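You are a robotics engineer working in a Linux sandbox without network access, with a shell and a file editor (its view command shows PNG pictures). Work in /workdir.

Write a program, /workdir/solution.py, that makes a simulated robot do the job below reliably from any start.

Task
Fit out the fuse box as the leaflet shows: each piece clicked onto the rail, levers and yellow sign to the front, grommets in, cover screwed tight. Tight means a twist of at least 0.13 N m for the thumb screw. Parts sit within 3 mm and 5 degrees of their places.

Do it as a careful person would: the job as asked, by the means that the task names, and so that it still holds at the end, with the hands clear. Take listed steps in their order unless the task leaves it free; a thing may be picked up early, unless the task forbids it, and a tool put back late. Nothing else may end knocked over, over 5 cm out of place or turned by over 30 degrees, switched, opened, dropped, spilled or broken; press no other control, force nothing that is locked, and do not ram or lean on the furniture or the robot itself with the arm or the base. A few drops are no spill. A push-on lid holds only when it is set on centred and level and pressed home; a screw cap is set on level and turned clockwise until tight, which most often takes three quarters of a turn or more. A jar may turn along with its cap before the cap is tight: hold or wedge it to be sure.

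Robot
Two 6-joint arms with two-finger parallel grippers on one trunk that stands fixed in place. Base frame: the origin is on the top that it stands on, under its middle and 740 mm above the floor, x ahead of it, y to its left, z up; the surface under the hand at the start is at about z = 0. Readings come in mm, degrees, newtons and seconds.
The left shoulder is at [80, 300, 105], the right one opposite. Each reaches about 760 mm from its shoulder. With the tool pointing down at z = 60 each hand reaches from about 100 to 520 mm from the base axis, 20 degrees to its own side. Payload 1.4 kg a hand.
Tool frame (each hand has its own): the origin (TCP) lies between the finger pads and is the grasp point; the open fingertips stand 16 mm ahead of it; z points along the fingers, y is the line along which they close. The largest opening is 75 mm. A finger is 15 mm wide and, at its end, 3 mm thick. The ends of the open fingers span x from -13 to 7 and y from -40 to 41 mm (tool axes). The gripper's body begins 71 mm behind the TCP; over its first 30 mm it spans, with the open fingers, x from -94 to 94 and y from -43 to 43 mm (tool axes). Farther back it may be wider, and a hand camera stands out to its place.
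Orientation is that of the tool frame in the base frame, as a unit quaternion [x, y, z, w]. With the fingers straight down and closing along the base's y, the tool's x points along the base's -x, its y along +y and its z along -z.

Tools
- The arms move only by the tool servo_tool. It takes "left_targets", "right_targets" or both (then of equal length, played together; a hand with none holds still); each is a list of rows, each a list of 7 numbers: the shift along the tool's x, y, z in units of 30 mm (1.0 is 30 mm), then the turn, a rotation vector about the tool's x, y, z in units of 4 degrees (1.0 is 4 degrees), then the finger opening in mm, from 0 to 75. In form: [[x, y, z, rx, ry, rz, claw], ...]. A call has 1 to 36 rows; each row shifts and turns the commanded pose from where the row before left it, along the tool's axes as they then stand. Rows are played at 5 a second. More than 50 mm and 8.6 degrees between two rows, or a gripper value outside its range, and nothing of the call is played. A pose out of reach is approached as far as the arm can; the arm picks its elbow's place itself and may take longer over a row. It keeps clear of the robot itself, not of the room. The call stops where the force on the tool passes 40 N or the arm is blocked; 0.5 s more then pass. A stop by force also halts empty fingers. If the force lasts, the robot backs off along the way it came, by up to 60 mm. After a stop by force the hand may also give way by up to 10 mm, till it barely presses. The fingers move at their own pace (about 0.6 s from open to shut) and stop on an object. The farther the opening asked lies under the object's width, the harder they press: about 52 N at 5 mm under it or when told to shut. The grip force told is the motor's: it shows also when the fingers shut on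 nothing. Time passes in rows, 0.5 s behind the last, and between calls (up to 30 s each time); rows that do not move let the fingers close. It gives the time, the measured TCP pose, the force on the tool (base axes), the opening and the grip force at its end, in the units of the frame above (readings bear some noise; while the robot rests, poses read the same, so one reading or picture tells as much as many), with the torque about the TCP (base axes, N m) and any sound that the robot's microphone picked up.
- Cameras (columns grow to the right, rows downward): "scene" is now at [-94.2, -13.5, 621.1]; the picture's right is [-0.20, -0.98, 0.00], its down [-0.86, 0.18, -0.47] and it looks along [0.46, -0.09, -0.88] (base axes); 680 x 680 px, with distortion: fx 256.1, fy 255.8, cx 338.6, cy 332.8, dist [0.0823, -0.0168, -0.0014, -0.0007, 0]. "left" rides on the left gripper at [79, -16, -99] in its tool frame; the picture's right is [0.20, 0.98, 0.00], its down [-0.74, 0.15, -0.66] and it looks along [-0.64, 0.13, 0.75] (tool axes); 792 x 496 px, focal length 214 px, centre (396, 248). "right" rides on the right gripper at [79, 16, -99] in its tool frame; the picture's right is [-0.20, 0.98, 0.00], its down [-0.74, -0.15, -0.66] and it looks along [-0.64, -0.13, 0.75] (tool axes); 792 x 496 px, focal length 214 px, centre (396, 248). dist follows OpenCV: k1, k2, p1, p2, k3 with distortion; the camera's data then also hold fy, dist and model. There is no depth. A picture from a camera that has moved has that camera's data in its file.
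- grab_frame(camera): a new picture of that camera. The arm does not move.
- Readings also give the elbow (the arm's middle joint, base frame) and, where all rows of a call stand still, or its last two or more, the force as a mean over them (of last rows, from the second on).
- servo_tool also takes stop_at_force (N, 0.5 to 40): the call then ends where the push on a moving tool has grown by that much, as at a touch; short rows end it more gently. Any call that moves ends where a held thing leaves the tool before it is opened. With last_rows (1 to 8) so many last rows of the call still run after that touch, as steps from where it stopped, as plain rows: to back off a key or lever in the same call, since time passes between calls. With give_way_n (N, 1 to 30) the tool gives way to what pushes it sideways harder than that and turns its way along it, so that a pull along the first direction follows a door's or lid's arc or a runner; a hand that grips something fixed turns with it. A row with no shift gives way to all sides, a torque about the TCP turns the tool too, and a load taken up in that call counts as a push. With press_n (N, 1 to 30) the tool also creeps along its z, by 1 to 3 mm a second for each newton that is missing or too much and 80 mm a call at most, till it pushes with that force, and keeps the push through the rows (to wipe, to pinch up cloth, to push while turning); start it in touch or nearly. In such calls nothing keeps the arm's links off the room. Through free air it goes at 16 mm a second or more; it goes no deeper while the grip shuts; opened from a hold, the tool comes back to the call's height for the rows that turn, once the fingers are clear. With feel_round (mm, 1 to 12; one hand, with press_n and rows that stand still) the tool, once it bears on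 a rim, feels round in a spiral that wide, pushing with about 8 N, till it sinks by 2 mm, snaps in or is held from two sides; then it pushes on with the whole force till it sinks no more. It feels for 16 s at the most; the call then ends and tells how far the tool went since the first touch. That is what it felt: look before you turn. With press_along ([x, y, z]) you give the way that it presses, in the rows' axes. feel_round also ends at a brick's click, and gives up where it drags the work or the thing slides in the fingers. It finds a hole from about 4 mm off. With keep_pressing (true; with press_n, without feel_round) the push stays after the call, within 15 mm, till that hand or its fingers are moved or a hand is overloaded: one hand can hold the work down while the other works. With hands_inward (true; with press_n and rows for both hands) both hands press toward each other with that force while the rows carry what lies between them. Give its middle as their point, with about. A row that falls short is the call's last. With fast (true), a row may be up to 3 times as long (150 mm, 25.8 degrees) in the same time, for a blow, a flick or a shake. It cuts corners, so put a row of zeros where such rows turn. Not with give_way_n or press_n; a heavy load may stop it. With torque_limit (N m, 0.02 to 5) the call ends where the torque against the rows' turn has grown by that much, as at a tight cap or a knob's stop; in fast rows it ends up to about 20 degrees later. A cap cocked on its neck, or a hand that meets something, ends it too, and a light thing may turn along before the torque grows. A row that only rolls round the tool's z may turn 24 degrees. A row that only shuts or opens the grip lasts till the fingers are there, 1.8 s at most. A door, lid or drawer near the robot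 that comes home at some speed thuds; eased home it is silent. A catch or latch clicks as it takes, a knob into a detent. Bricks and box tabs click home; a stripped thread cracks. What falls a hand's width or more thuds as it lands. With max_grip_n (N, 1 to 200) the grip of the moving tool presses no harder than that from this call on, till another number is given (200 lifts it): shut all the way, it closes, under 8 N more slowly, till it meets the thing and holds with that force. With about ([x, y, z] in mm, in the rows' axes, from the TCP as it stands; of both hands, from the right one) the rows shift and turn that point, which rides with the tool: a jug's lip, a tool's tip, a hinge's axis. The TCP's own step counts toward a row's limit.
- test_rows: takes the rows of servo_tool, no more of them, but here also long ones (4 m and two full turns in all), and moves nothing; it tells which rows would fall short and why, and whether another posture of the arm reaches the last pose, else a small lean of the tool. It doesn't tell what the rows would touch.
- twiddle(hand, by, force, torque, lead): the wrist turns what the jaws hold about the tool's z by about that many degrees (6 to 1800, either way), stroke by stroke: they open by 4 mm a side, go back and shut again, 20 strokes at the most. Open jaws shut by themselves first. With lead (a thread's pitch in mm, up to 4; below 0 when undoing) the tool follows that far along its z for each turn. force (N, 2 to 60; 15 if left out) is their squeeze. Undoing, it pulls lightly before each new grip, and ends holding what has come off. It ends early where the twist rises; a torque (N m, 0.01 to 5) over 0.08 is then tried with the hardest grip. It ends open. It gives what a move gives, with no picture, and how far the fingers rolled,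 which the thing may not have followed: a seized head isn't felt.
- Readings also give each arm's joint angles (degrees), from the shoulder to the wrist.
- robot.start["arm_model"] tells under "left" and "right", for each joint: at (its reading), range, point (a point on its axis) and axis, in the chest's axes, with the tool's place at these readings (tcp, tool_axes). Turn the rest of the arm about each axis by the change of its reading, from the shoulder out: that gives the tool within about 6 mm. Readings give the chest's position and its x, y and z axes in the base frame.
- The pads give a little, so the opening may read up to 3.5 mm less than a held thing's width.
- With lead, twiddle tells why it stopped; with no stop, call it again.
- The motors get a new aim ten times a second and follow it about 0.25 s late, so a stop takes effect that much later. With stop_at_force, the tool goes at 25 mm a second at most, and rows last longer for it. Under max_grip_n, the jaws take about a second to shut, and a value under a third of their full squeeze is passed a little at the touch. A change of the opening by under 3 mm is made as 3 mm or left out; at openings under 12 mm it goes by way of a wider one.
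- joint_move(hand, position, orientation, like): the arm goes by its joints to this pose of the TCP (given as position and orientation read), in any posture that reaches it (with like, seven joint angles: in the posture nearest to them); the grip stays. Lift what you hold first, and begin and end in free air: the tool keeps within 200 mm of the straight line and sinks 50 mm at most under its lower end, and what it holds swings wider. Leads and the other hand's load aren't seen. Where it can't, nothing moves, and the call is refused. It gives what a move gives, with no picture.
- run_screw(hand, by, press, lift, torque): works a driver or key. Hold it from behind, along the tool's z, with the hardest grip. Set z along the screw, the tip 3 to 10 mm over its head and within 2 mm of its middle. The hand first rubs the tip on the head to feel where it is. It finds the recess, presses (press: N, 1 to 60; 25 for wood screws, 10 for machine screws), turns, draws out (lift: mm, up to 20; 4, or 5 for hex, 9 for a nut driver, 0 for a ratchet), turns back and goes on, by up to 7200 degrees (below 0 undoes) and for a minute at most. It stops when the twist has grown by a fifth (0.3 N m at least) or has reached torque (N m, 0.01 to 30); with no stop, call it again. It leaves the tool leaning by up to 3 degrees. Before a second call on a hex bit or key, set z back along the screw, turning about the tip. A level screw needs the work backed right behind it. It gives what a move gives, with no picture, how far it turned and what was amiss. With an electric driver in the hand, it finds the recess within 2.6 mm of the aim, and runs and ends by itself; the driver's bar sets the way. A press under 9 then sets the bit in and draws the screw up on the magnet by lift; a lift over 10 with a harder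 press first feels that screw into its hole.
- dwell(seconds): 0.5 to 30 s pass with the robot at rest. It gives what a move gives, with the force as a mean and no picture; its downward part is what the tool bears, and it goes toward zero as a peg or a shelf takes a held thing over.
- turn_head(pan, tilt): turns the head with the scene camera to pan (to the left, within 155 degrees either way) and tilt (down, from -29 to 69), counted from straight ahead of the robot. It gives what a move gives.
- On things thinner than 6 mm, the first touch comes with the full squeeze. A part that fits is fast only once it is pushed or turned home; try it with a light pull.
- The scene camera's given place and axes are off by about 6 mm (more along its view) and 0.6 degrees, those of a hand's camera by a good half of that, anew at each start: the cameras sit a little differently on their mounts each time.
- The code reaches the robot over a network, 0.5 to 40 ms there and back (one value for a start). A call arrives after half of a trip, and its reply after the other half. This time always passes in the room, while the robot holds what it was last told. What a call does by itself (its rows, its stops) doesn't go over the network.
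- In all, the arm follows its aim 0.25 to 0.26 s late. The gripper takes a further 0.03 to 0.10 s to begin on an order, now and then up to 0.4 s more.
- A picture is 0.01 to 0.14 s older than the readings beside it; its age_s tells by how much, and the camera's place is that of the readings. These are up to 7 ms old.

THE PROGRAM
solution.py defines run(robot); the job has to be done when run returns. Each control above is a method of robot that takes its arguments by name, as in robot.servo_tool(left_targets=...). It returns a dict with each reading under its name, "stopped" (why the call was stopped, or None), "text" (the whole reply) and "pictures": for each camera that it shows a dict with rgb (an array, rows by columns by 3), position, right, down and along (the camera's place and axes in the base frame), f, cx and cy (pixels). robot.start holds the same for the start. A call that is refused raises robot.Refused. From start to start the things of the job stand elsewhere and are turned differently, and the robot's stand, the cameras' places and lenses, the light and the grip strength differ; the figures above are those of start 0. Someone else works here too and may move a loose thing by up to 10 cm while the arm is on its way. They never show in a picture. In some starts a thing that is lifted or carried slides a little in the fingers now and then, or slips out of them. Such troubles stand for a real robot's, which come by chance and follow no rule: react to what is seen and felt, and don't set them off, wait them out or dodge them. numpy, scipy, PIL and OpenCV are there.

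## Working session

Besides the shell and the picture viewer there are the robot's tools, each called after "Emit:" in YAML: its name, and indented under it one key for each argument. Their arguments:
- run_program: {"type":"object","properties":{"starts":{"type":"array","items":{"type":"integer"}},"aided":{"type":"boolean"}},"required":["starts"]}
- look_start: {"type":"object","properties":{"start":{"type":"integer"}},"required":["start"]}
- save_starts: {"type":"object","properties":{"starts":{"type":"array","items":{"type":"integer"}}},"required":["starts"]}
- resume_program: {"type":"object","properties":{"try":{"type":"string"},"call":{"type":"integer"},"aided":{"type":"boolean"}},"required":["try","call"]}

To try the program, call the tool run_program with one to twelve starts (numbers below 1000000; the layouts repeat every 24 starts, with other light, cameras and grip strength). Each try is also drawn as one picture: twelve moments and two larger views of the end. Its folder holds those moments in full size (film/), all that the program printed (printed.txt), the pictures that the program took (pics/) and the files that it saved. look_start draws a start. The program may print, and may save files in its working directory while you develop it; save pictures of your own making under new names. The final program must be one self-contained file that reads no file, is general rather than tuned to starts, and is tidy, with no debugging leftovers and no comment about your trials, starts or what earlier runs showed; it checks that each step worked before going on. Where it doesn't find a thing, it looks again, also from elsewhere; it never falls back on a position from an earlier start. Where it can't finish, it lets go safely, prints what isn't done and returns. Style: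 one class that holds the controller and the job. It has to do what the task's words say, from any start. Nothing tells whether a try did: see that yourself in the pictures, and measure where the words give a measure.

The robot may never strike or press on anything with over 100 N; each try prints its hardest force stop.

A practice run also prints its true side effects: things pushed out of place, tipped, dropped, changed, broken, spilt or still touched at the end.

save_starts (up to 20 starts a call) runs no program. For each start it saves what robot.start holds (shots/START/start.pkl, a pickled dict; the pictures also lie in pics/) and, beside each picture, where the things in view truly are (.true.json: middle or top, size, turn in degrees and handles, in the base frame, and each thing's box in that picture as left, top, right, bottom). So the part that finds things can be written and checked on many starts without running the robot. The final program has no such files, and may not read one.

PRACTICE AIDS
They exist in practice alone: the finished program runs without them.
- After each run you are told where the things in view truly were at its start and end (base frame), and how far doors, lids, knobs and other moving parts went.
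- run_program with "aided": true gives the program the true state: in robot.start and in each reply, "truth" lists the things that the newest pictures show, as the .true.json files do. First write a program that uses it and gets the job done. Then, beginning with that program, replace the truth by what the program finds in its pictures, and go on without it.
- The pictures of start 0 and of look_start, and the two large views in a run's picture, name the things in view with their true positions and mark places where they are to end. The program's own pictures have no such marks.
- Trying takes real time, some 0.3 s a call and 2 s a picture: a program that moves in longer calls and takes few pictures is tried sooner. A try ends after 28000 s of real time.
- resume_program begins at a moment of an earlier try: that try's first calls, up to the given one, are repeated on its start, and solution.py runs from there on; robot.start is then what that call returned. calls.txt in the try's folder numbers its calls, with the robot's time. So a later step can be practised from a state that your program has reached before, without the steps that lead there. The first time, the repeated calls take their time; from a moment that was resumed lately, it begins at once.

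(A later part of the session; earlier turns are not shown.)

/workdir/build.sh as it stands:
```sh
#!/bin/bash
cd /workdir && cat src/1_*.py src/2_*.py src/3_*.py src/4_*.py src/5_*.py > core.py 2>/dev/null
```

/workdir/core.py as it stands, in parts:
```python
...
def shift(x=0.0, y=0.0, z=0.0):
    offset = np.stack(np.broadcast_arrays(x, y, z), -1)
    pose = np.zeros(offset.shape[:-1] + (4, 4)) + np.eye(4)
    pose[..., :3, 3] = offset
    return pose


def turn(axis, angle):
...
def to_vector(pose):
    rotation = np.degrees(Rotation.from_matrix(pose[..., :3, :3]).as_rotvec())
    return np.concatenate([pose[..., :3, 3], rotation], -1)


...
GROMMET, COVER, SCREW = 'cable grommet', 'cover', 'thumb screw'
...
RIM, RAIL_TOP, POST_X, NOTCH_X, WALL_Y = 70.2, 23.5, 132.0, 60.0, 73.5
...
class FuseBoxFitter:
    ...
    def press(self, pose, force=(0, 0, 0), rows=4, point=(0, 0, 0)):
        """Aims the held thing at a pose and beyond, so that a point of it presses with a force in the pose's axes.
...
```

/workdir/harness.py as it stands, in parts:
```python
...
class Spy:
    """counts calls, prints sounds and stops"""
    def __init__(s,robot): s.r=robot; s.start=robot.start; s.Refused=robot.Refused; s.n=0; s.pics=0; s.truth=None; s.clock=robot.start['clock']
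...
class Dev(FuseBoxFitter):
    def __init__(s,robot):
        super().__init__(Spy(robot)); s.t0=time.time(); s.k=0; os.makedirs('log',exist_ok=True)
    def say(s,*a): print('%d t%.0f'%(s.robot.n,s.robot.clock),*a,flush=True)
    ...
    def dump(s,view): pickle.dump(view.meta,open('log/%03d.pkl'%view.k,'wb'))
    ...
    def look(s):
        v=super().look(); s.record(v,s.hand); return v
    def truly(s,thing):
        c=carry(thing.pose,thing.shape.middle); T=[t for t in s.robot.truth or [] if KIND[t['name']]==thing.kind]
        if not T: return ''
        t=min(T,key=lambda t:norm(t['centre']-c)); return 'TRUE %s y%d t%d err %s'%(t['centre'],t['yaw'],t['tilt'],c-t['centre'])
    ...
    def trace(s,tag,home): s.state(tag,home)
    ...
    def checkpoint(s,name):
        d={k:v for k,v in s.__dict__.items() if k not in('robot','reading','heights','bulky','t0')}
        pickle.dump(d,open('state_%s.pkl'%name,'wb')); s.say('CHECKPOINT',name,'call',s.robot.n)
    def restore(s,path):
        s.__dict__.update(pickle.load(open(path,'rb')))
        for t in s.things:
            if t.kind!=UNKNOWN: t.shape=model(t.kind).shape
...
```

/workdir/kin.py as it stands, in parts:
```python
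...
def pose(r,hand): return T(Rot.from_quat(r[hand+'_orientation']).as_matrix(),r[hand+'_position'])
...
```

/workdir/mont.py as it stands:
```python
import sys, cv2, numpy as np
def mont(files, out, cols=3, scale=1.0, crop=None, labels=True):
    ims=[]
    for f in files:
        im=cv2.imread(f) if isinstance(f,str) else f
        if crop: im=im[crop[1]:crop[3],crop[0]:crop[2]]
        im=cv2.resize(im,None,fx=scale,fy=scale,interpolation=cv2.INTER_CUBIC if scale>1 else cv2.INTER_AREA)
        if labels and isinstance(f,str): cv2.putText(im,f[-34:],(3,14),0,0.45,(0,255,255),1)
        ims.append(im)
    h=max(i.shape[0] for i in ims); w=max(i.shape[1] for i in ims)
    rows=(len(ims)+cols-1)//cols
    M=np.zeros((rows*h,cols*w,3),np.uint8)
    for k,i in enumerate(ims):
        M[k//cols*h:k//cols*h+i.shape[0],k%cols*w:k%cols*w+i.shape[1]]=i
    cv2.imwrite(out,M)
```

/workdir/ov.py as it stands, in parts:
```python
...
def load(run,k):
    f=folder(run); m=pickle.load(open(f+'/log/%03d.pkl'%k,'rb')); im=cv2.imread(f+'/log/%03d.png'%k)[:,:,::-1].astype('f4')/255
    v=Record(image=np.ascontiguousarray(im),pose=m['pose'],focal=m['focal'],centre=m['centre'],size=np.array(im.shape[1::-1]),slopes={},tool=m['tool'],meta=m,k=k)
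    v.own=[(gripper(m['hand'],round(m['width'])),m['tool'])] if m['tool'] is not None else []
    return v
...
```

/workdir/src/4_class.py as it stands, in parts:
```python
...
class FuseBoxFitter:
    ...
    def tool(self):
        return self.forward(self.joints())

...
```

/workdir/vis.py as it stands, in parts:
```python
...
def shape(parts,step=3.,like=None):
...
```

```bash
cd /workdir; sed -n 290,540p src/4_class.py; cat ov.py
```

```text
        view = make_view(picture, tool @ arm.mount)
        view.motors, view.tool, view.own = motors, tool, [(gripper(self.hand, round(self.width)), tool)]
        if self.held:
            self.held.pose = tool @ self.grip
        return view

    def around(self, view, *skip):
        return view.own + [(thing.shape, thing.pose) for thing in self.others(*skip) if thing.kind != UNKNOWN]

    def find_fingers(self):
        """Finds how the hand's camera really sits, from where it sees the fingers."""
        arm, views = self.arm, []
        for opening in (30, 75):
            self.set_fingers(opening)
            view = self.look()
            view.pose = shift(z=1000) @ arm.given_mount
            views.append((view, solid(finger_parts(self.hand, self.width), 2),
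                          solid(palm_parts(self.hand, self.width), 50)))
        home, steps = shift(z=1000), np.arange(-10, 10.1, 1.25)
        offsets, merit = grid(steps, steps, steps), 0
        for view, fingers, palm in views:
            edges = outline(view, fingers, home, [(palm, home)], 2)
            pixels = project(view, carry(home, edges.points) + offsets[:, None])
            across = sum(sample(slope.mean(2), pixels) * normal for slope, normal in zip(slopes(view, 1.5), edges.normals.T))
            merit = merit + np.clip(across * np.sign(edges.contrast.sum(1)), 0, .5).sum(1)
        start = home @ shift(*offsets[merit.argmax()])
        fits = [fit(view, fingers, home, [(palm, start)], (8, 8, 8, .2, .2, .2), start=start, reaches=(3, 2, 2))
                for view, fingers, palm in views]
        offset = np.linalg.solve(sum(found.information for found in fits),
                                 sum(found.information @ to_vector(inv(home) @ found.pose) for found in fits))
        arm.mount = inv(from_vector(offset)) @ arm.given_mount

    def calibrate(self):
        """Fits the joints' zeros, the arm's stand and its flange to all sightings of the box."""
        arm = self.arm
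        motors, seen, pivots, weights = (np.array(column) for column in zip(*arm.sightings))
        sagging = motors + sag(self.hand, motors)
        spread = np.r_[[3, 1.2, 1.2, 2, 2, 2], [15, 15, 1.5, .6, 1.2], [1, 1, 1, .3, .4, .3]]

        def unpack(errors):
            return errors[:6], about(BASE[self.hand], from_vector([*errors[6:11], 0])), from_vector(errors[11:])

        def misses(step):
            zero, stand, flange = unpack(arm.errors + step)
            camera = stand @ forward(self.hand, sagging + zero) @ flange @ arm.mount
            miss = to_vector(inv(camera @ seen) @ self.box.pose @ pivots)
            return np.r_[(weights @ miss[..., None]).ravel(), (arm.errors + step) / spread]

        arm.errors = arm.errors + least_squares(misses, np.zeros(len(spread)), loss='soft_l1', f_scale=1.5,
                                                x_scale=spread, max_nfev=25).x
        arm.zero, arm.stand, arm.flange = unpack(arm.errors)

    def sight_box(self, view, spread=(1.5, 1.5, 1.5, .4, .4, .4)):
        """Where the box is in a view. A good sighting is kept for calibration."""
        found = track(view, self.box.shape, self.box.pose, self.around(view, self.box), spread, self.box.pose)
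        if found.support > .4 and found.count > 80:
            data = found.information - np.diag(np.array(spread) ** -2.0) + 1e-6 * np.eye(6)
            doubt = 4 * inv(data) + np.diag([.35, .35, .35, .1, .1, .1]) ** 2
            self.arm.sightings.append((view.motors, inv(view.pose) @ found.pose @ found.pivot, found.pivot,
                                       np.linalg.cholesky(inv(doubt)).T))
        return found

    def vantages(self, points, distance, count=6000):
        """Joint angles from which the hand's camera might see points; with how well it sees each."""
        middle = points.mean(0) - BASE[self.hand]
        q = self.random.uniform((-55, -45, 35, 0, -55, -110), (55, 70, 150, 84, 55, 110), (count, 6))
        q[:, 0] = np.clip(q[:, 0] + np.degrees(np.arctan2(middle[1], middle[0])), LOWEST[0] + 5, HIGHEST[0] - 5)
        cameras = self.forward(q) @ self.arm.mount
        local = carry(inv(cameras), points)
        u, v = np.moveaxis(local[..., :2] / np.maximum(local[..., 2:], 1), -1, 0)
        free = (abs(u) < 1.6) & (v > -1.03) & (v < np.interp(abs(u), (0, .6, 1.2), (-.22, -.2, .5)))
        steep = unit(cameras[:, None, :3, 3] - points)[..., 2]
        merit = free * np.clip(steep / .7, 0, 1) * np.minimum(distance / np.maximum(norm(local, axis=2), 1), 1)
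        self.chart()
        best = np.argsort(-merit.sum(1))[:1200]
        best = best[self.room(q[best]) >= MARGINS[-1]]
        best = best[self.room(q[best] + (0, 3, 0, 0, 0, 0)) >= MARGINS[-1]]
        return q[best], merit[best]

    def prepare(self, hand):
        """Puts a hand to work; the first time, calibrates it on the box."""
        self.hand = hand
        if self.arm.sightings:
            return
        corners = carry(self.box.pose, grid((-150, 0, 150), (-75, 75), (RIM,)))
        q, merit = self.vantages(corners, 300, 20000)
        q = q[merit.sum(1) >= min(.8 * merit.sum(1).max(), np.sort(merit.sum(1))[::-1][:150].min())]
        chosen = [q[0]]
        for _ in range(8):
            chosen.append(q[np.argmax(np.min([norm((q - other) * (1, 1, 1, 1.5, 1.5, .5), axis=1) for other in chosen], 0))])
        while chosen:
            goal = chosen.pop(np.argmin([abs(other - self.joints()).max() for other in chosen]))
            self.travel(self.forward(goal))
            if self.arm.mount is self.arm.given_mount:
                self.find_fingers()
            before = len(self.arm.sightings)
            self.sight_box(self.look(), (12, 12, 8, 3, 3, 3) if before < 3 else (5, 5, 4, 1.5, 1.5, 1.5))
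            if len(self.arm.sightings) > before:
                self.calibrate()
        if len(self.arm.sightings) < 3:
            raise RuntimeError('the hand camera does not find the box')

    def refresh(self, view, thing, spread=ON_BENCH):
        """Measures a thing on the bench anew. Tells whether it is still there."""
        found = track(view, thing.shape, levelled(thing.kind, thing.pose), self.around(view, thing), spread)
        if found.support < (.3 if thing.kind == SCREW else .45):
            return False
        thing.pose = found.pose
        self.check_facing(view, thing)
        return True

    def check_facing(self, view, thing):
        """Weighs which way round a lever or the cover's sign is."""
        if thing.kind == COVER or (thing.kind in CAPS and thing.kind != 'blanking piece'):
            other = thing.pose @ MIRROR[1]
            thing.facing += difference(view, thing.shape, thing.pose, other, self.around(view, thing))
            if thing.facing < 0:
                thing.pose, thing.facing = other, -thing.facing

    def measure_grip(self, view):
        """Finds how the held thing sits in the fingers."""
        thing = self.held
        found = track(view, thing.shape, thing.pose, self.around(view, thing), IN_HAND, view.tool @ turn(X, 90))
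        if found.support > .25:
            thing.pose, self.grip = found.pose, inv(view.tool) @ found.pose
        return found

    # ------------------------------------------------------------ planning

    def grasp_costs(self, poses, grasps):
        """For a thing in each of these poses, the cost of each grasp; infinite where it won't do."""
        tools = poses[:, None] @ np.array([grasp.pose for grasp in grasps])
        (q, slack), (back, back_slack) = (self.inverse(tools @ shift(z=-way)) for way in (0, BACK))
        slack = np.minimum(slack, back_slack + 1)
        good = (slack > 3.5) & (tools[..., 2, 2] < -.3)
        room = np.zeros(good.shape)
        opening = max(opening_for(grasp) for grasp in grasps)
        room[good] = self.clearance(q[good], opening)
        for share in (.5, 1):
            good &= room > 4.5
            room[good] = np.minimum(room[good], self.clearance((q + share * (back - q))[good], opening) + 2)
        good &= room > 4.5
        cost = 10 / np.maximum(slack, 1) + 8 / np.maximum(room - 2, 1) + [grasp.cost for grasp in grasps]
        return np.where(good, cost, np.inf)

    def free_places(self, thing, count):
        """Resting poses for a thing on free spots of the bench."""
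        shape = model(thing.kind)
        rests = np.array([rest for rest in shape.rests if thing.kind != SCREW or rest[2, 2] < .7])
        angle, radius = self.random.uniform((-2.2, 170), (2.2, 440), (8 * count, 2)).T
        x, y, _ = BASE[self.hand]
        poses = (shift(x + radius * np.cos(angle), y + radius * np.sin(angle))
                 @ turn(Z, self.random.uniform(0, 360, len(angle))) @ rests[np.arange(len(angle)) % len(rests)])
        points = carry(poses, shape.skin)
        cell = cells(points)
        return poses[self.bench[cell[..., 0], cell[..., 1]].all(1) & (self.gaps(points).min(1) >= 10)][:count]

    def plan(self, thing, seat):
        """The next grasp on the cheapest way to a thing's seat, and where it takes the thing."""
        grasps = model(thing.kind).grasps
        starts, ends = symmetries(thing.kind, levelled(thing.kind, thing.pose)), symmetries(thing.kind, seat)
        self.chart(thing, *[other for other in self.things if other.seated and thing.kind in CAPS])
        last = self.grasp_costs(ends, grasps) + [0 if grasp.seats else np.inf for grasp in grasps]
        self.chart(thing)
        first = self.grasp_costs(starts, grasps)
        to_go, targets = last.min(0), ends[last.argmin(0)]
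        onward = np.zeros(len(grasps), bool)
        if (first.min(0) + to_go).min() > 12:
            places = self.free_places(thing, 600)
            costs = self.grasp_costs(places, grasps)
            way = norm(places[:, :2, 3] - thing.pose[:2, 3], axis=1) / 250
            for _ in range(3):
                via = costs + (8 + way + (costs + to_go).min(1))[:, None]
                better = via.min(0) < to_go
                to_go[better], targets[better] = via.min(0)[better], places[via.argmin(0)[better]]
                onward |= better
        start, k = np.unravel_index((first + to_go).argmin(), first.shape)
        return Record(cost=first[start, k] + to_go[k], hand=self.hand, grasp=grasps[k], start=starts[start],
                      target=targets[k], final=not onward[k])

    # ------------------------------------------------------------ handling

    def pick(self, thing, seat):
        """Goes to a thing, looks at it from close by, takes it and lifts it. Returns the plan that it follows."""
        for _ in range(4):
            step = self.plan(thing, seat)
            if not np.isfinite(step.cost):
                raise RuntimeError('no grasp for the ' + thing.kind)
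            self.arm.opening = opening_for(step.grasp)
            self.travel(step.start @ step.grasp.pose @ shift(z=-BACK))
            thing.pose = step.start
            if not self.refresh(self.look(), thing):
                raise RuntimeError('the %s is not where it was' % thing.kind)
            way, angle = apart(thing.pose, step.start)
            if way < 8 and (angle < 8 or thing.kind == SCREW):
                break
        else:
            raise RuntimeError('the %s does not stay put' % thing.kind)
        goal = thing.pose @ step.grasp.pose
        self.move(goal @ shift(z=-6))
        self.settle(goal @ shift(z=-6), 1.5, tries=2)
        self.move(goal)
        self.settle(goal, 1.0, tries=2)
        tool = self.tool()
        self.set_fingers(0)
        if not step.grasp.width - 5 < self.width < step.grasp.width + 2:
            raise RuntimeError('the grasp of the %s missed' % thing.kind)
        self.held, self.grip = thing, inv(tool) @ thing.pose
        self.grip = self.squared(self.grip, step.grasp)
        self.glide(self.column(self.tool(), 25), .3)
        return step

    @staticmethod
    def squared(grip, grasp):
        """A grip after the fingers have centred the thing and squared it up."""
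        change = to_vector(grip @ grasp.pose)
        return from_vector(change * (1, 0, 1, 0, 1, 0)) @ inv(grasp.pose)

    def let_go(self, room=20):
        """Opens the fingers and draws the hand back."""
        thing = self.held
        thing.pose, self.held = self.tool() @ self.grip, None
        self.set_fingers(min(75, round(self.width + room)))
        start = self.forward(self.aimed())
        path, slack = self.inverse(start @ shift(z=-np.linspace(5, BACK, 8)))
        self.glide(path[slack > 0], .35)

    def set_down(self, pose):
        """Sets the held thing on the bench in a resting pose."""
        thing = self.held
        self.travel(shift(z=22) @ pose @ inv(self.grip), .8)
        self.measure_grip(self.look())
        goal = pose @ inv(self.grip)
        self.move(shift(z=5) @ goal)
        self.settle(shift(z=5) @ goal, 2, tries=2)
        self.nudge((0, 0, -9))
        self.relax()
        self.let_go()
        if not self.refresh(self.look(), thing):
            raise RuntimeError('the %s did not stay as it was set down' % thing.kind)

    def fetch(self, thing, seat):
        """Gets a thing into the hand with a grasp that can seat it. Returns the seat's pose for that grasp."""
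        for _ in range(6):
            step = self.pick(thing, self.box.pose @ seat)
            if step.final:
                return inv(self.box.pose) @ step.target
            self.set_down(step.target)
        raise RuntimeError('no way to bring the %s to its place' % thing.kind)
"""overlay viewer: ov.py RUN[:start] k,k,k [crop|auto] """
import sys,pickle,glob
from core import *
from mont import mont
def folder(run):
    a=str(run).split(':'); return glob.glob('/workdir/runs/%03d_*%s'%(int(a[0]),'start'+a[1] if len(a)>1 else ''))[0]
def load(run,k):
    f=folder(run); m=pickle.load(open(f+'/log/%03d.pkl'%k,'rb')); im=cv2.imread(f+'/log/%03d.png'%k)[:,:,::-1].astype('f4')/255
    v=Record(image=np.ascontiguousarray(im),pose=m['pose'],focal=m['focal'],centre=m['centre'],size=np.array(im.shape[1::-1]),slopes={},tool=m['tool'],meta=m,k=k)
    v.own=[(gripper(m['hand'],round(m['width'])),m['tool'])] if m['tool'] is not None else []
    return v
def bodies(v,skip=None):
    T=list(v.meta['things'])
    if skip is not None:
        c=[i for i,t in enumerate(T) if t[0]==skip[0]]
        if c: T.pop(min(c,key=lambda i:norm(T[i][1][:3,3]-skip[1][:3,3])))
    return v.own+[(model(k).shape,p) for k,p,_ in T]
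def draw(v,fits=None,crop=None,size=(860,540),gamma=.75,label=''):
    fits=v.meta['fits'] if fits is None else fits; P=[]
    for k,p in fits:
        e=outline(v,model(k).shape,p,bodies(v,(k,p)))
        if len(e.points):
            o,w=probe(v,e,2); P.append((e.pixels,(w>.3)&(abs(o)<.8),k))
    if crop=='auto' and P:
        u=min(P,key=lambda p:model(p[2]).shape.radius)[0]; c=(u.min(0)+u.max(0))/2; h=np.maximum((u.max(0)-u.min(0))/2+25,(64,40)); crop=(*np.maximum(c-h,0).astype(int),*np.minimum(c+h,v.size).astype(int))
    elif crop in(None,'auto'): crop=(0,0,*v.size)
    x0,y0,x1,y1=crop; s=min(size[0]/(x1-x0),size[1]/(y1-y0))
    z=(np.clip(cv2.resize(v.image[y0:y1,x0:x1,::-1],None,fx=s,fy=s,interpolation=cv2.INTER_CUBIC),0,1)**gamma*255).astype('u1')
    for u,g,_ in P:
        for p,ok in zip(u,g): cv2.circle(z,tuple((((p-(x0,y0)+.5)*s-.5)*16).astype(int).tolist()),14,(0,255,0) if ok else (0,0,255),-1,cv2.LINE_AA,4)
    cv2.putText(z,'%d %s'%(v.k,label),(3,16),0,.6,(0,255,255),2); return z
if __name__=='__main__':
    ks=[int(k) for k in sys.argv[2].split(',')]; crop=sys.argv[3] if len(sys.argv)>3 else None
    if crop and ',' in crop: crop=tuple(map(int,crop.split(',')))
    cols=2 if len(ks)<5 else 3
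    mont([draw(load(sys.argv[1],k),crop=crop,size=(800,500) if cols==2 else (560,350),fits=[] if len(sys.argv)>4 else None) for k in ks],'v/a.png',min(cols,len(ks)))
```

```bash
cd /workdir; python - <<'E'
s=open('harness.py').read()
s=s.replace("""        super().__init__(Spy(robot)); s.t0""","""        spy=Spy(robot)
        if 'left' not in spy.start.get('pictures',{}) or 'right' not in spy.start.get('pictures',{}):
            spy.start=dict(spy.start,pictures=pickle.load(open('/workdir/shots/0/start.pkl','rb'))['pictures'])
        super().__init__(spy); s.t0""")
open('harness.py','w').write(s)
E
./build.sh; tail -30 runs/013_start51/printed.txt; ls runs
```

```text
36 t62 CHECKPOINT cover call 36
37 t62 #13 grip 0.80 n271 [ 0.5 -0.6 -0.6 -0.4  0.1  0.1] w 12.5
37 t62 #13 box 0.85 n131 [-0.3  0.4 -0.4  0.1  0.   0.1]
43 t67   settle 2.5 -> 1.8 (0.2 deg) in 5
43 t67 hover [-0.1  0.5 14.3  0.  -0.1 -0.1] lag [-2.   2.6  5.5] F [-1.2, -0.1, -4.6] w 12.5
44 t67 #14 grip 0.81 n274 [ 0.5 -0.  -0.1 -0.1 -0.  -0. ] w 12.5
44 t67 #14 box 0.66 n118 [-0.3 -0.7  0.2  0.   0.   0.1]
49 t72   settle 1.4 -> 0.5 (0.2 deg) in 4
49 t72 over [-0.2  0.3  6.3  0.2 -0.2 -0. ] lag [-0.6  1.   3.3] F [-1.9, -0.1, -2.2] w 12.5
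50 t73 press [ 0.2  2.8 -0.6  0.4 -0.2 -0. ] lag [-0.7 -1.9 -3.9] F [-0.6, -0.4, 3.1] w 12.5
51 t74 relaxed [ 0.   2.4 -0.2  0.2 -0.1 -0. ] lag [-2.3  0.  -0.1] F [0.9, -0.6, 1.6] w 12.5
54 t78 TRUE [288.0, 349.0, 80.0] y-90 t0 err [-1.7  0.7  0.3]
54 t78 plan thumb screw left cost 4.9 lean -45 w 18.6 final 0.1s
56 t83 #16 see thumb screw True 0.70 moved [ 2.1 -0.1 -0.6  0.   0.   0.2] facing 0.0 TRUE [220.0, -63.0, 19.0] y-90 t0 err [-1.6 -1.4 -1.1]
58 t86   settle 3.9 -> 0.7 (0.5 deg) in 1
61 t88   settle 3.2 -> 2.1 (0.7 deg) in 2
65 t104 CHECKPOINT screw call 65
66 t104 #17 grip 0.85 n37 [-2.   0.1 -0.9  0.   1.   0. ] w 17.9
66 t104 #17 box 0.41 n74 [-0.1  0.2 -0.7 -0.  -0.  -0. ]
67 t105   settle 0.8 -> 0.8 (0.4 deg) in 0
67 t105 hover [ 0.6  0.4 17.6 -0.2 -0.2  0.3] lag [-0.2 -0.4 -0.1] F [0.2, -3.8, 1.2] w 17.9
68 t105 #18 grip 0.79 n33 [-0.1  0.1  0.   0.  -0.1  0. ] w 17.9
68 t105 #18 box 0.41 n75 [-0.4  0.3 -1.1  0.   0.   0.1]
74 t110   settle 0.9 -> 0.8 (0.7 deg) in 5
74 t110 over [-0.2 -0.8 14.1 -0.3  0.2  0.6] lag [-0.3 -1.9  1.6] F [-0.1, 1.9, -1.1] w 17.9
74 t110 CHECKPOINT screw_over call 74
75 t111 down [-0.2  0.1 10.  -0.1  0.5 -0.1] lag [-3.  -0.2 -8.2] F [-1.4, -2.3, 3.8] w 17.9
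76 t111 CHECKPOINT screw_in call 76
76 t111 TRUE [286.0, 216.0, 90.0] y74 t2 err [ 0.2 -0.3 -2.7]
76 t111 real 97.7826156616211
003_start3
004_start3
005_start3
006_start17
007_start1
007_start13
007_start20
007_start6
008_start3
009_start13
009_start3
010_start3
011_start27
011_start3
012_start3
012_start6
013_start27
013_start3
013_start51
014_start13
014_start3
015_start51
```

Emit:
resume_program:
  try: "013_start51"
  call: 36
  aided: true

```text
start 51: the program ran to its end; ended at 109 s after 48 calls; force stops 0; side effects: fb screw0 is still touched; picture: runs/016_start51/film.png
truly, at the start (base frame, mm): cable grommet middle [335.0, -82.0, 13.0], turned -92.0 degrees; cable grommet middle [295.0, -104.0, 13.0], turned -104.0 degrees; fuse box cover middle [230.0, 88.0, 10.0], turned -17.0 degrees; isolator middle [224.0, 823.0, 18.0], turned -111.0 degrees; trip switch middle [79.0, 514.0, 18.0], turned 18.0 degrees; cooker trip middle [251.0, 706.0, 9.0], turned 125.0 degrees; ring trip middle [217.0, 591.0, 9.0], turned 57.0 degrees; heater trip middle [134.0, 758.0, 9.0], turned 6.0 degrees; shed trip middle [343.0, 619.0, 9.0], turned -176.0 degrees; lighting trip middle [461.0, 690.0, 9.0], turned -113.0 degrees; lighting trip middle [410.0, 837.0, 9.0], turned -54.0 degrees; blanking piece middle [414.0, 511.0, 9.0], turned -119.0 degrees; thumb screw middle [220.0, -63.0, 19.0], turned -90.0 degrees; thumb screw middle [220.0, -117.0, 19.0], turned -90.0 degrees; leaflet middle [579.0, 400.0, 133.0], turned -90.0 degrees
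truly, at the end (base frame, mm): cable grommet middle [335.0, -82.0, 13.0], turned -92.0 degrees; cable grommet middle [295.0, -104.0, 13.0], turned -104.0 degrees; fuse box cover middle [287.0, 350.0, 80.0], turned -90.0 degrees; isolator middle [224.0, 823.0, 18.0], turned -111.0 degrees; trip switch middle [79.0, 514.0, 18.0], turned 18.0 degrees; cooker trip middle [251.0, 706.0, 9.0], turned 125.0 degrees; ring trip middle [217.0, 591.0, 9.0], turned 57.0 degrees; heater trip middle [134.0, 758.0, 9.0], turned 6.0 degrees; shed trip middle [343.0, 619.0, 9.0], turned -176.0 degrees; lighting trip middle [461.0, 690.0, 9.0], turned -113.0 degrees; lighting trip middle [410.0, 837.0, 9.0], turned -54.0 degrees; blanking piece middle [414.0, 511.0, 9.0], turned -119.0 degrees; thumb screw middle [285.0, 218.0, 94.0], turned -91.0 degrees; thumb screw middle [220.0, -117.0, 19.0], turned -90.0 degrees; leaflet middle [579.0, 400.0, 133.0], turned -90.0 degrees
1 t62 #13 grip 0.80 n272 [ 1.  -0.6 -0.7 -0.4  0.1  0. ] w 12.5
1 t62 #13 box 0.83 n129 [-0.2  0.3 -0.3  0.1  0.   0.1]
7 t68   settle 3.0 -> 1.2 (0.5 deg) in 5
8 t68 #14 grip 0.82 n277 [-0.5 -0.1  0.  -0.   0.  -0. ] w 12.5
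8 t68 #14 box 0.56 n100 [-0.  -0.4 -0.3  0.  -0.  -0. ]
14 t74   settle 1.3 -> 1.2 (0.2 deg) in 5
14 t74 over [-0.4 -0.   1.   0.  -0.1 -0.1] lag [-1.8 -0.5  2. ] F [0.3, 0.6, -0.5] w 12.5
20 t78   settle 1.2 -> 1.7 (0.3 deg) in 5
20 t78 over [-0.5 -1.2  1.1 -0.1 -0.1  0.2] lag [-1.4  0.3  1.4] F [-1.3, -0.3, -1.0] w 12.5
26 t83   settle 1.2 -> 0.6 (0.2 deg) in 5
26 t83 over [-0.2  0.2  1.7 -0.1 -0.1  0.2] lag [-1.6 -0.4  2.7] F [0.2, 0.4, -2.0] w 12.5
27 t84 down [-0.2  0.8  0.8  0.  -0.1  0.2] lag [-2.1 -0.5  0.5] F [0.7, 0.3, -1.0] w 12.5
30 t87 TRUE [287.0, 350.0, 80.0] y-90 t0 err [-2.1 -0.3  0.7]
30 t87 plan thumb screw left cost 5.5 lean 0 w 18.6 final 0.1s
32 t91 #16 see thumb screw True 0.48 moved [-1.3 -2.   0.1 -0.   0.   0.3] facing 0.0 TRUE [220.0, -63.0, 19.0] y-90 t0 err [-0.2 -2.4 -0.4]
35 t94   settle 3.4 -> 2.3 (0.3 deg) in 2
37 t96   settle 2.9 -> 0.8 (0.3 deg) in 1
41 t103 #17 grip 0.64 n55 [-1.2  0.  -2.5 -0.   0.3 -0. ] w 17.9
41 t103 #17 box 0.68 n173 [-0.1  0.8 -0.5 -0.   0.   0. ]
41 t103 #17 see cover False 0.02 moved [ 0.  0.  0.  0.  0. -0.] facing 2.6 TRUE [287.0, 350.0, 80.0] y-90 t0 err [-2.4 -0.6  0.2]
47 t109   settle 1.7 -> 0.5 (0.3 deg) in 5
47 t109 over [-0.2 -0.2 15.5  0.3  0.2  0.1] lag [ 0.3 -0.6  1.4] F [-1.9, 1.0, -2.3] w 17.9
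48 t109 #18 grip 0.56 n48 [ 0.   0.  -0.1 -0.  -0.1  0. ] w 17.9
48 t109 #18 see cover False 0.02 moved [ 0.  0.  0.  0.  0. -0.] facing 2.6 TRUE [287.0, 350.0, 80.0] y-90 t0 err [-2.4 -0.6  0.2]
48 t109 TRUE [285.0, 218.0, 94.0] y-91 t0 err [-0.8 -1.3  0.1]
48 t109 CHECKPOINT screw_over call 48
```

```bash
cd /workdir; python ov.py 16 17,18 ; cp v/a.png v/b.png; python ov.py 16 17,18 300,60,560,300 nofit; python -c "
import cv2,numpy as np
a=cv2.imread('v/b.png');b=cv2.imread('v/a.png');w=max(a.shape[1],b.shape[1]);p=lambda x:np.pad(x,((0,0),(0,w-x.shape[1]),(0,0)));cv2.imwrite('v/a.png',np.vstack([p(a),p(b)]))"
```

```text
(no output)
```

View /workdir/v/a.png

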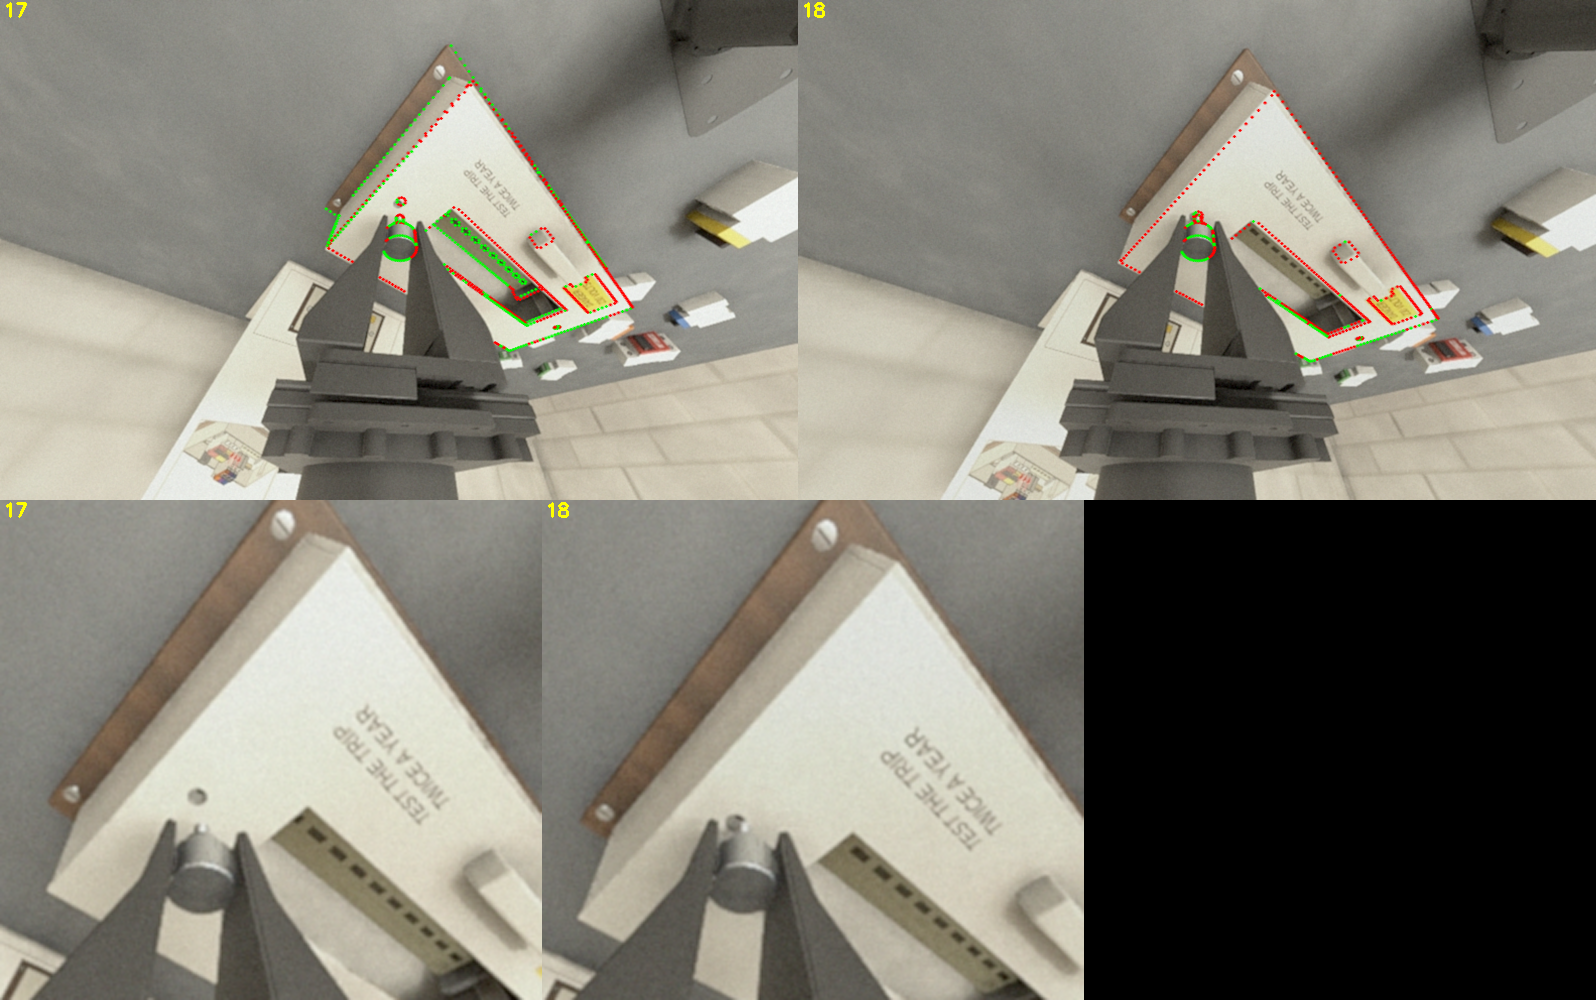

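```bash
cd /workdir; cat > solution.py <<'E'
import sys
sys.path.insert(0,'/workdir')
from harness import *
def txt(r):
    for l in r['text'].split('\n'):
        if not re.match('(right_|chest|head|left_(joint|elbow|orient))',l): print('      |',l[:400])
def run(robot):
    s=Dev(robot); s.restore('/workdir/runs/016_start51/state_screw_over.pkl'); s.verbose=True
    t=s.held; home=s.box.pose@shift(POST_X,0,RIM)@turn(Z,to_vector(inv(s.box.pose)@s.tool()@s.grip)[5])
    s.trace('start',home)
    s.press(home@shift(0,1.5,3),(0,0,-2)); s.trace('touch',home); s.look(); s.say(s.truly(t))
    r=s.robot.servo_tool(left_targets=[[0,0,0,0,0,0,0]]*4,press_n=10,feel_round=4); s.reading=r; txt(r); s.trace('felt',home); s.look(); s.say(s.truly(t),s.truly(s.things[[x.kind for x in s.things].index(COVER)]))
    r=s.robot.twiddle(hand='left',by=360,force=15,torque=.2,lead=1.0); s.reading=r; txt(r); s.trace('twiddled',home); s.look(); s.say(s.truly(t))
    r=s.robot.twiddle(hand='left',by=1800,force=15,torque=.2,lead=1.0); s.reading=r; txt(r); s.trace('twiddled',home); s.look(); s.say(s.truly(t))
E
```

```text
(no output)
```

Emit:
resume_program:
  try: "016_start51"
  call: 48
  aided: true

```text
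start 51: the program ran to its end; ended at 224 s after 8 calls; force stops 0; side effects: none; picture: runs/017_start51/film.png
truly, at the start (base frame, mm): cable grommet middle [335.0, -82.0, 13.0], turned -92.0 degrees; cable grommet middle [295.0, -104.0, 13.0], turned -104.0 degrees; fuse box cover middle [230.0, 88.0, 10.0], turned -17.0 degrees; isolator middle [224.0, 823.0, 18.0], turned -111.0 degrees; trip switch middle [79.0, 514.0, 18.0], turned 18.0 degrees; cooker trip middle [251.0, 706.0, 9.0], turned 125.0 degrees; ring trip middle [217.0, 591.0, 9.0], turned 57.0 degrees; heater trip middle [134.0, 758.0, 9.0], turned 6.0 degrees; shed trip middle [343.0, 619.0, 9.0], turned -176.0 degrees; lighting trip middle [461.0, 690.0, 9.0], turned -113.0 degrees; lighting trip middle [410.0, 837.0, 9.0], turned -54.0 degrees; blanking piece middle [414.0, 511.0, 9.0], turned -119.0 degrees; thumb screw middle [220.0, -63.0, 19.0], turned -90.0 degrees; thumb screw middle [220.0, -117.0, 19.0], turned -90.0 degrees; leaflet middle [579.0, 400.0, 133.0], turned -90.0 degrees
truly, at the end (base frame, mm): cable grommet middle [335.0, -82.0, 13.0], turned -92.0 degrees; cable grommet middle [295.0, -104.0, 13.0], turned -104.0 degrees; fuse box cover middle [310.0, 374.0, 80.0], turned -116.0 degrees; isolator middle [224.0, 823.0, 18.0], turned -111.0 degrees; trip switch middle [79.0, 514.0, 18.0], turned 18.0 degrees; cooker trip middle [251.0, 706.0, 9.0], turned 125.0 degrees; ring trip middle [217.0, 591.0, 9.0], turned 57.0 degrees; heater trip middle [134.0, 758.0, 9.0], turned 6.0 degrees; blanking piece middle [414.0, 511.0, 9.0], turned -119.0 degrees; thumb screw middle [220.0, -63.0, 19.0], turned -90.0 degrees; thumb screw middle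 [220.0, -117.0, 19.0], turned -90.0 degrees; leaflet middle [579.0, 400.0, 133.0], turned -90.0 degrees
0 t72 start [-131.7   52.3   -5.4   -0.1   -0.    -0. ] lag [ -54.6 -137.    15.4] F [-1.5, -0.5, -4.1] w 12.5
1 t74 touch [-137.    59.9   -6.3   -0.2   -0.4  -23.7] lag [ -60.8 -137.6    6.7] F [1.5, 0.8, -1.0] w 12.5
2 t74 TRUE [220.0, -63.0, 19.0] y-90 t0 err [126.4 415.8  60.1]
      | clock: 91.3
      | left_position: [350.1, 355.0, 88.4]
      | left_ft_force: [-1.9, 0.1, 7.5]
      | left_mean force: [-0.22, -0.12, 7.63]
      | left_wrist_torque: [0.16, 0.0, 0.05]
      | left_width: 12.5
      | left_gripper_force: 52.0
      | left hand out of reach, approached as far as the arm can: row 4 (row 4: joint 6 at its end (1 is at the shoulder); short by 0.0 mm and 0.0 degrees)
      | left joints allow a turn about the tool's z of: [0.0, -240.0]
      | the left tool went since the first touch: [0.8, -0.4, -0.1]
3 t91 felt [-137.2   62.6   -8.9    1.2    3.4  -23.5] lag [ -62.3 -136.1    9.1] F [-1.9, 0.1, 7.5] w 12.5
4 t91 TRUE [220.0, -63.0, 19.0] y-90 t0 err [128.5 414.9  57.8] TRUE [300.0, 376.0, 80.0] y-113 t0 err [-15.4 -26.6   0.2]
      | clock: 163.1
      | left_position: [349.3, 352.4, 74.3]
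      | left_ft_force: [0.4, 0.1, 0.2]
      | left_mean force: [1.06, 0.41, 0.33]
      | left_wrist_torque: [0.0, 0.01, 0.0]
      | left_width: 74.9
      | left_gripper_force: 0.1
      | fingers rolled: 3.0
      | strokes: 3
5 t163 twiddled [-133.8   60.7  -22.9   -0.7    1.1  -25.5] lag [ -61.7 -133.7   23.2] F [0.4, 0.1, 0.2] w 74.9
6 t163 TRUE [220.0, -63.0, 19.0] y-90 t0 err [127.1 412.1  43.5]
      | clock: 223.8
      | left_position: [348.6, 346.5, 55.9]
      | left_ft_force: [0.4, 0.1, -0.3]
      | left_mean force: [-0.09, 0.58, 0.06]
      | left_wrist_torque: [-0.03, 0.01, -0.02]
      | left_width: 74.9
      | left_gripper_force: 0.1
      | fingers rolled: 3.0
      | strokes: 3
7 t224 twiddled [-128.1   60.2  -41.3   -0.4    1.5  -26.9] lag [ -61.1 -127.7   41.6] F [0.4, 0.1, -0.3] w 74.9
8 t224 TRUE [220.0, -63.0, 19.0] y-90 t0 err [126.6 406.1  25.2]
```

```bash
cd /workdir; tail -4 runs/016_start51/calls.txt; python - <<'E'
s=open('harness.py').read()
s=s.replace("pickle.dump(d,open('state_%s.pkl'%name,'wb'))","d['_n']=s.robot.n; pickle.dump(d,open('state_%s.pkl'%name,'wb'))")
s=s.replace("s.__dict__.update(pickle.load(open(path,'rb')))","s.__dict__.update(pickle.load(open(path,'rb'))); s.robot.n=s.__dict__.pop('_n',0)")
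open('harness.py','w').write(s)
E
sed -i "s/s.verbose=True/s.verbose=True; s.robot.n=84/" solution.py
```

```text
81 107.4 s servo_tool
82 108.2 s servo_tool
83 108.9 s servo_tool
84 109.0 s grab_frame
```

Emit:
resume_program:
  try: "016_start51"
  call: 84
  aided: true

```text
start 51: the program ran to its end; ended at 168 s after 8 calls; force stops 0; side effects: none; picture: runs/018_start51/film.png
truly, at the start (base frame, mm): cable grommet middle [335.0, -82.0, 13.0], turned -92.0 degrees; cable grommet middle [295.0, -104.0, 13.0], turned -104.0 degrees; fuse box cover middle [230.0, 88.0, 10.0], turned -17.0 degrees; isolator middle [224.0, 823.0, 18.0], turned -111.0 degrees; trip switch middle [79.0, 514.0, 18.0], turned 18.0 degrees; cooker trip middle [251.0, 706.0, 9.0], turned 125.0 degrees; ring trip middle [217.0, 591.0, 9.0], turned 57.0 degrees; heater trip middle [134.0, 758.0, 9.0], turned 6.0 degrees; shed trip middle [343.0, 619.0, 9.0], turned -176.0 degrees; lighting trip middle [461.0, 690.0, 9.0], turned -113.0 degrees; lighting trip middle [410.0, 837.0, 9.0], turned -54.0 degrees; blanking piece middle [414.0, 511.0, 9.0], turned -119.0 degrees; thumb screw middle [220.0, -63.0, 19.0], turned -90.0 degrees; thumb screw middle [220.0, -117.0, 19.0], turned -90.0 degrees; leaflet middle [579.0, 400.0, 133.0], turned -90.0 degrees
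truly, at the end (base frame, mm): cable grommet middle [335.0, -82.0, 13.0], turned -92.0 degrees; cable grommet middle [295.0, -104.0, 13.0], turned -104.0 degrees; fuse box cover middle [287.0, 350.0, 80.0], turned -90.0 degrees; isolator middle [224.0, 823.0, 18.0], turned -111.0 degrees; trip switch middle [79.0, 514.0, 18.0], turned 18.0 degrees; heater trip middle [134.0, 758.0, 9.0], turned 6.0 degrees; shed trip middle [343.0, 619.0, 9.0], turned -176.0 degrees; blanking piece middle [414.0, 511.0, 9.0], turned -119.0 degrees; thumb screw middle [310.0, 252.0, 90.0], turned -179.0 degrees; thumb screw middle [220.0, -117.0, 19.0], turned -90.0 degrees; leaflet middle [579.0, 400.0, 133.0], turned -90.0 degrees
84 t109 start [-0.2 -0.3  8.6  0.3  0.2  0. ] lag [ 0.2 -0.5  1.4] F [-1.0, 1.3, -0.8] w 17.9
85 t111 touch [ 1.   0.5  4.   0.1 -0.   0.1] lag [-1.3  1.4 -3.6] F [1.5, 0.3, 4.0] w 17.9
86 t111 TRUE [285.0, 218.0, 90.0] y-91 t0 err [-0.1 -0.4 -0.4]
      | clock: 127.7
      | left_position: [282.2, 217.4, 101.5]
      | left_ft_force: [-1.1, 0.3, 9.3]
      | left_mean force: [-0.02, 0.74, 9.69]
      | left_wrist_torque: [0.06, -0.02, 0.07]
      | left_width: 17.9
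      | left_gripper_force: 52.0
      | left joints allow a turn about the tool's z of: [170.0, -70.0]
      | the left tool went since the first touch: [-0.2, -0.3, 0.0]
87 t128 felt [ 1.  -0.2  3.6 -0.8 -0.2 -0.7] lag [-1.4  1.6 -3.1] F [-1.1, 0.3, 9.3] w 17.9
88 t128 TRUE [285.0, 218.0, 90.0] y-91 t1 err [-0.2 -0.8 -0.9] TRUE [287.0, 349.0, 80.0] y-90 t0 err [-2.4  0.4  0.2]
   [89] STOP the grip shut on nothing
      | clock: 165.4
      | left_position: [284.9, 220.0, 95.9]
      | left_ft_force: [-0.2, -0.1, 0.0]
      | left_mean force: [0.26, 0.16, 0.02]
      | left_wrist_torque: [0.0, 0.01, -0.02]
      | left_width: 0.0
      | left_gripper_force: 22.1
      | fingers rolled: 150.0
      | strokes: 2
      | stopped: the grip shut on nothing
89 t165 twiddled [  -2.2    1.4   -1.6    1.4   -0.7 -139.7] lag [-1.  -1.9  2. ] F [-0.2, -0.1, 0.0] w 0.0
90 t165 TRUE [310.0, 252.0, 90.0] y-179 t180 err [-26.6 -36.3  -6.1]
   [91] STOP the jaws are shut, and hold nothing
      | clock: 167.5
      | left_position: [284.9, 220.0, 95.9]
      | left_ft_force: [0.0, -0.2, -0.5]
      | left_mean force: [0.17, 0.34, 0.07]
      | left_wrist_torque: [-0.01, -0.02, -0.01]
      | left_width: 0.0
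      | left_gripper_force: 22.0
      | fingers rolled: 0.0
      | strokes: 0
      | stopped: the jaws are shut, and hold nothing
91 t168 twiddled [  -2.2    1.4   -1.6    1.4   -0.7 -139.7] lag [-1.  -1.9  2. ] F [0.0, -0.2, -0.5] w 0.0
92 t168 TRUE [310.0, 252.0, 90.0] y-179 t180 err [-26.6 -36.3  -6.1]
```

```bash
cd /workdir; ls runs/018_start51/log; python ov.py 18 19,20,21 380,150,470,230 nofit
```

```text
019.pkl
019.png
020.pkl
020.png
021.pkl
021.png
022.pkl
022.png
```

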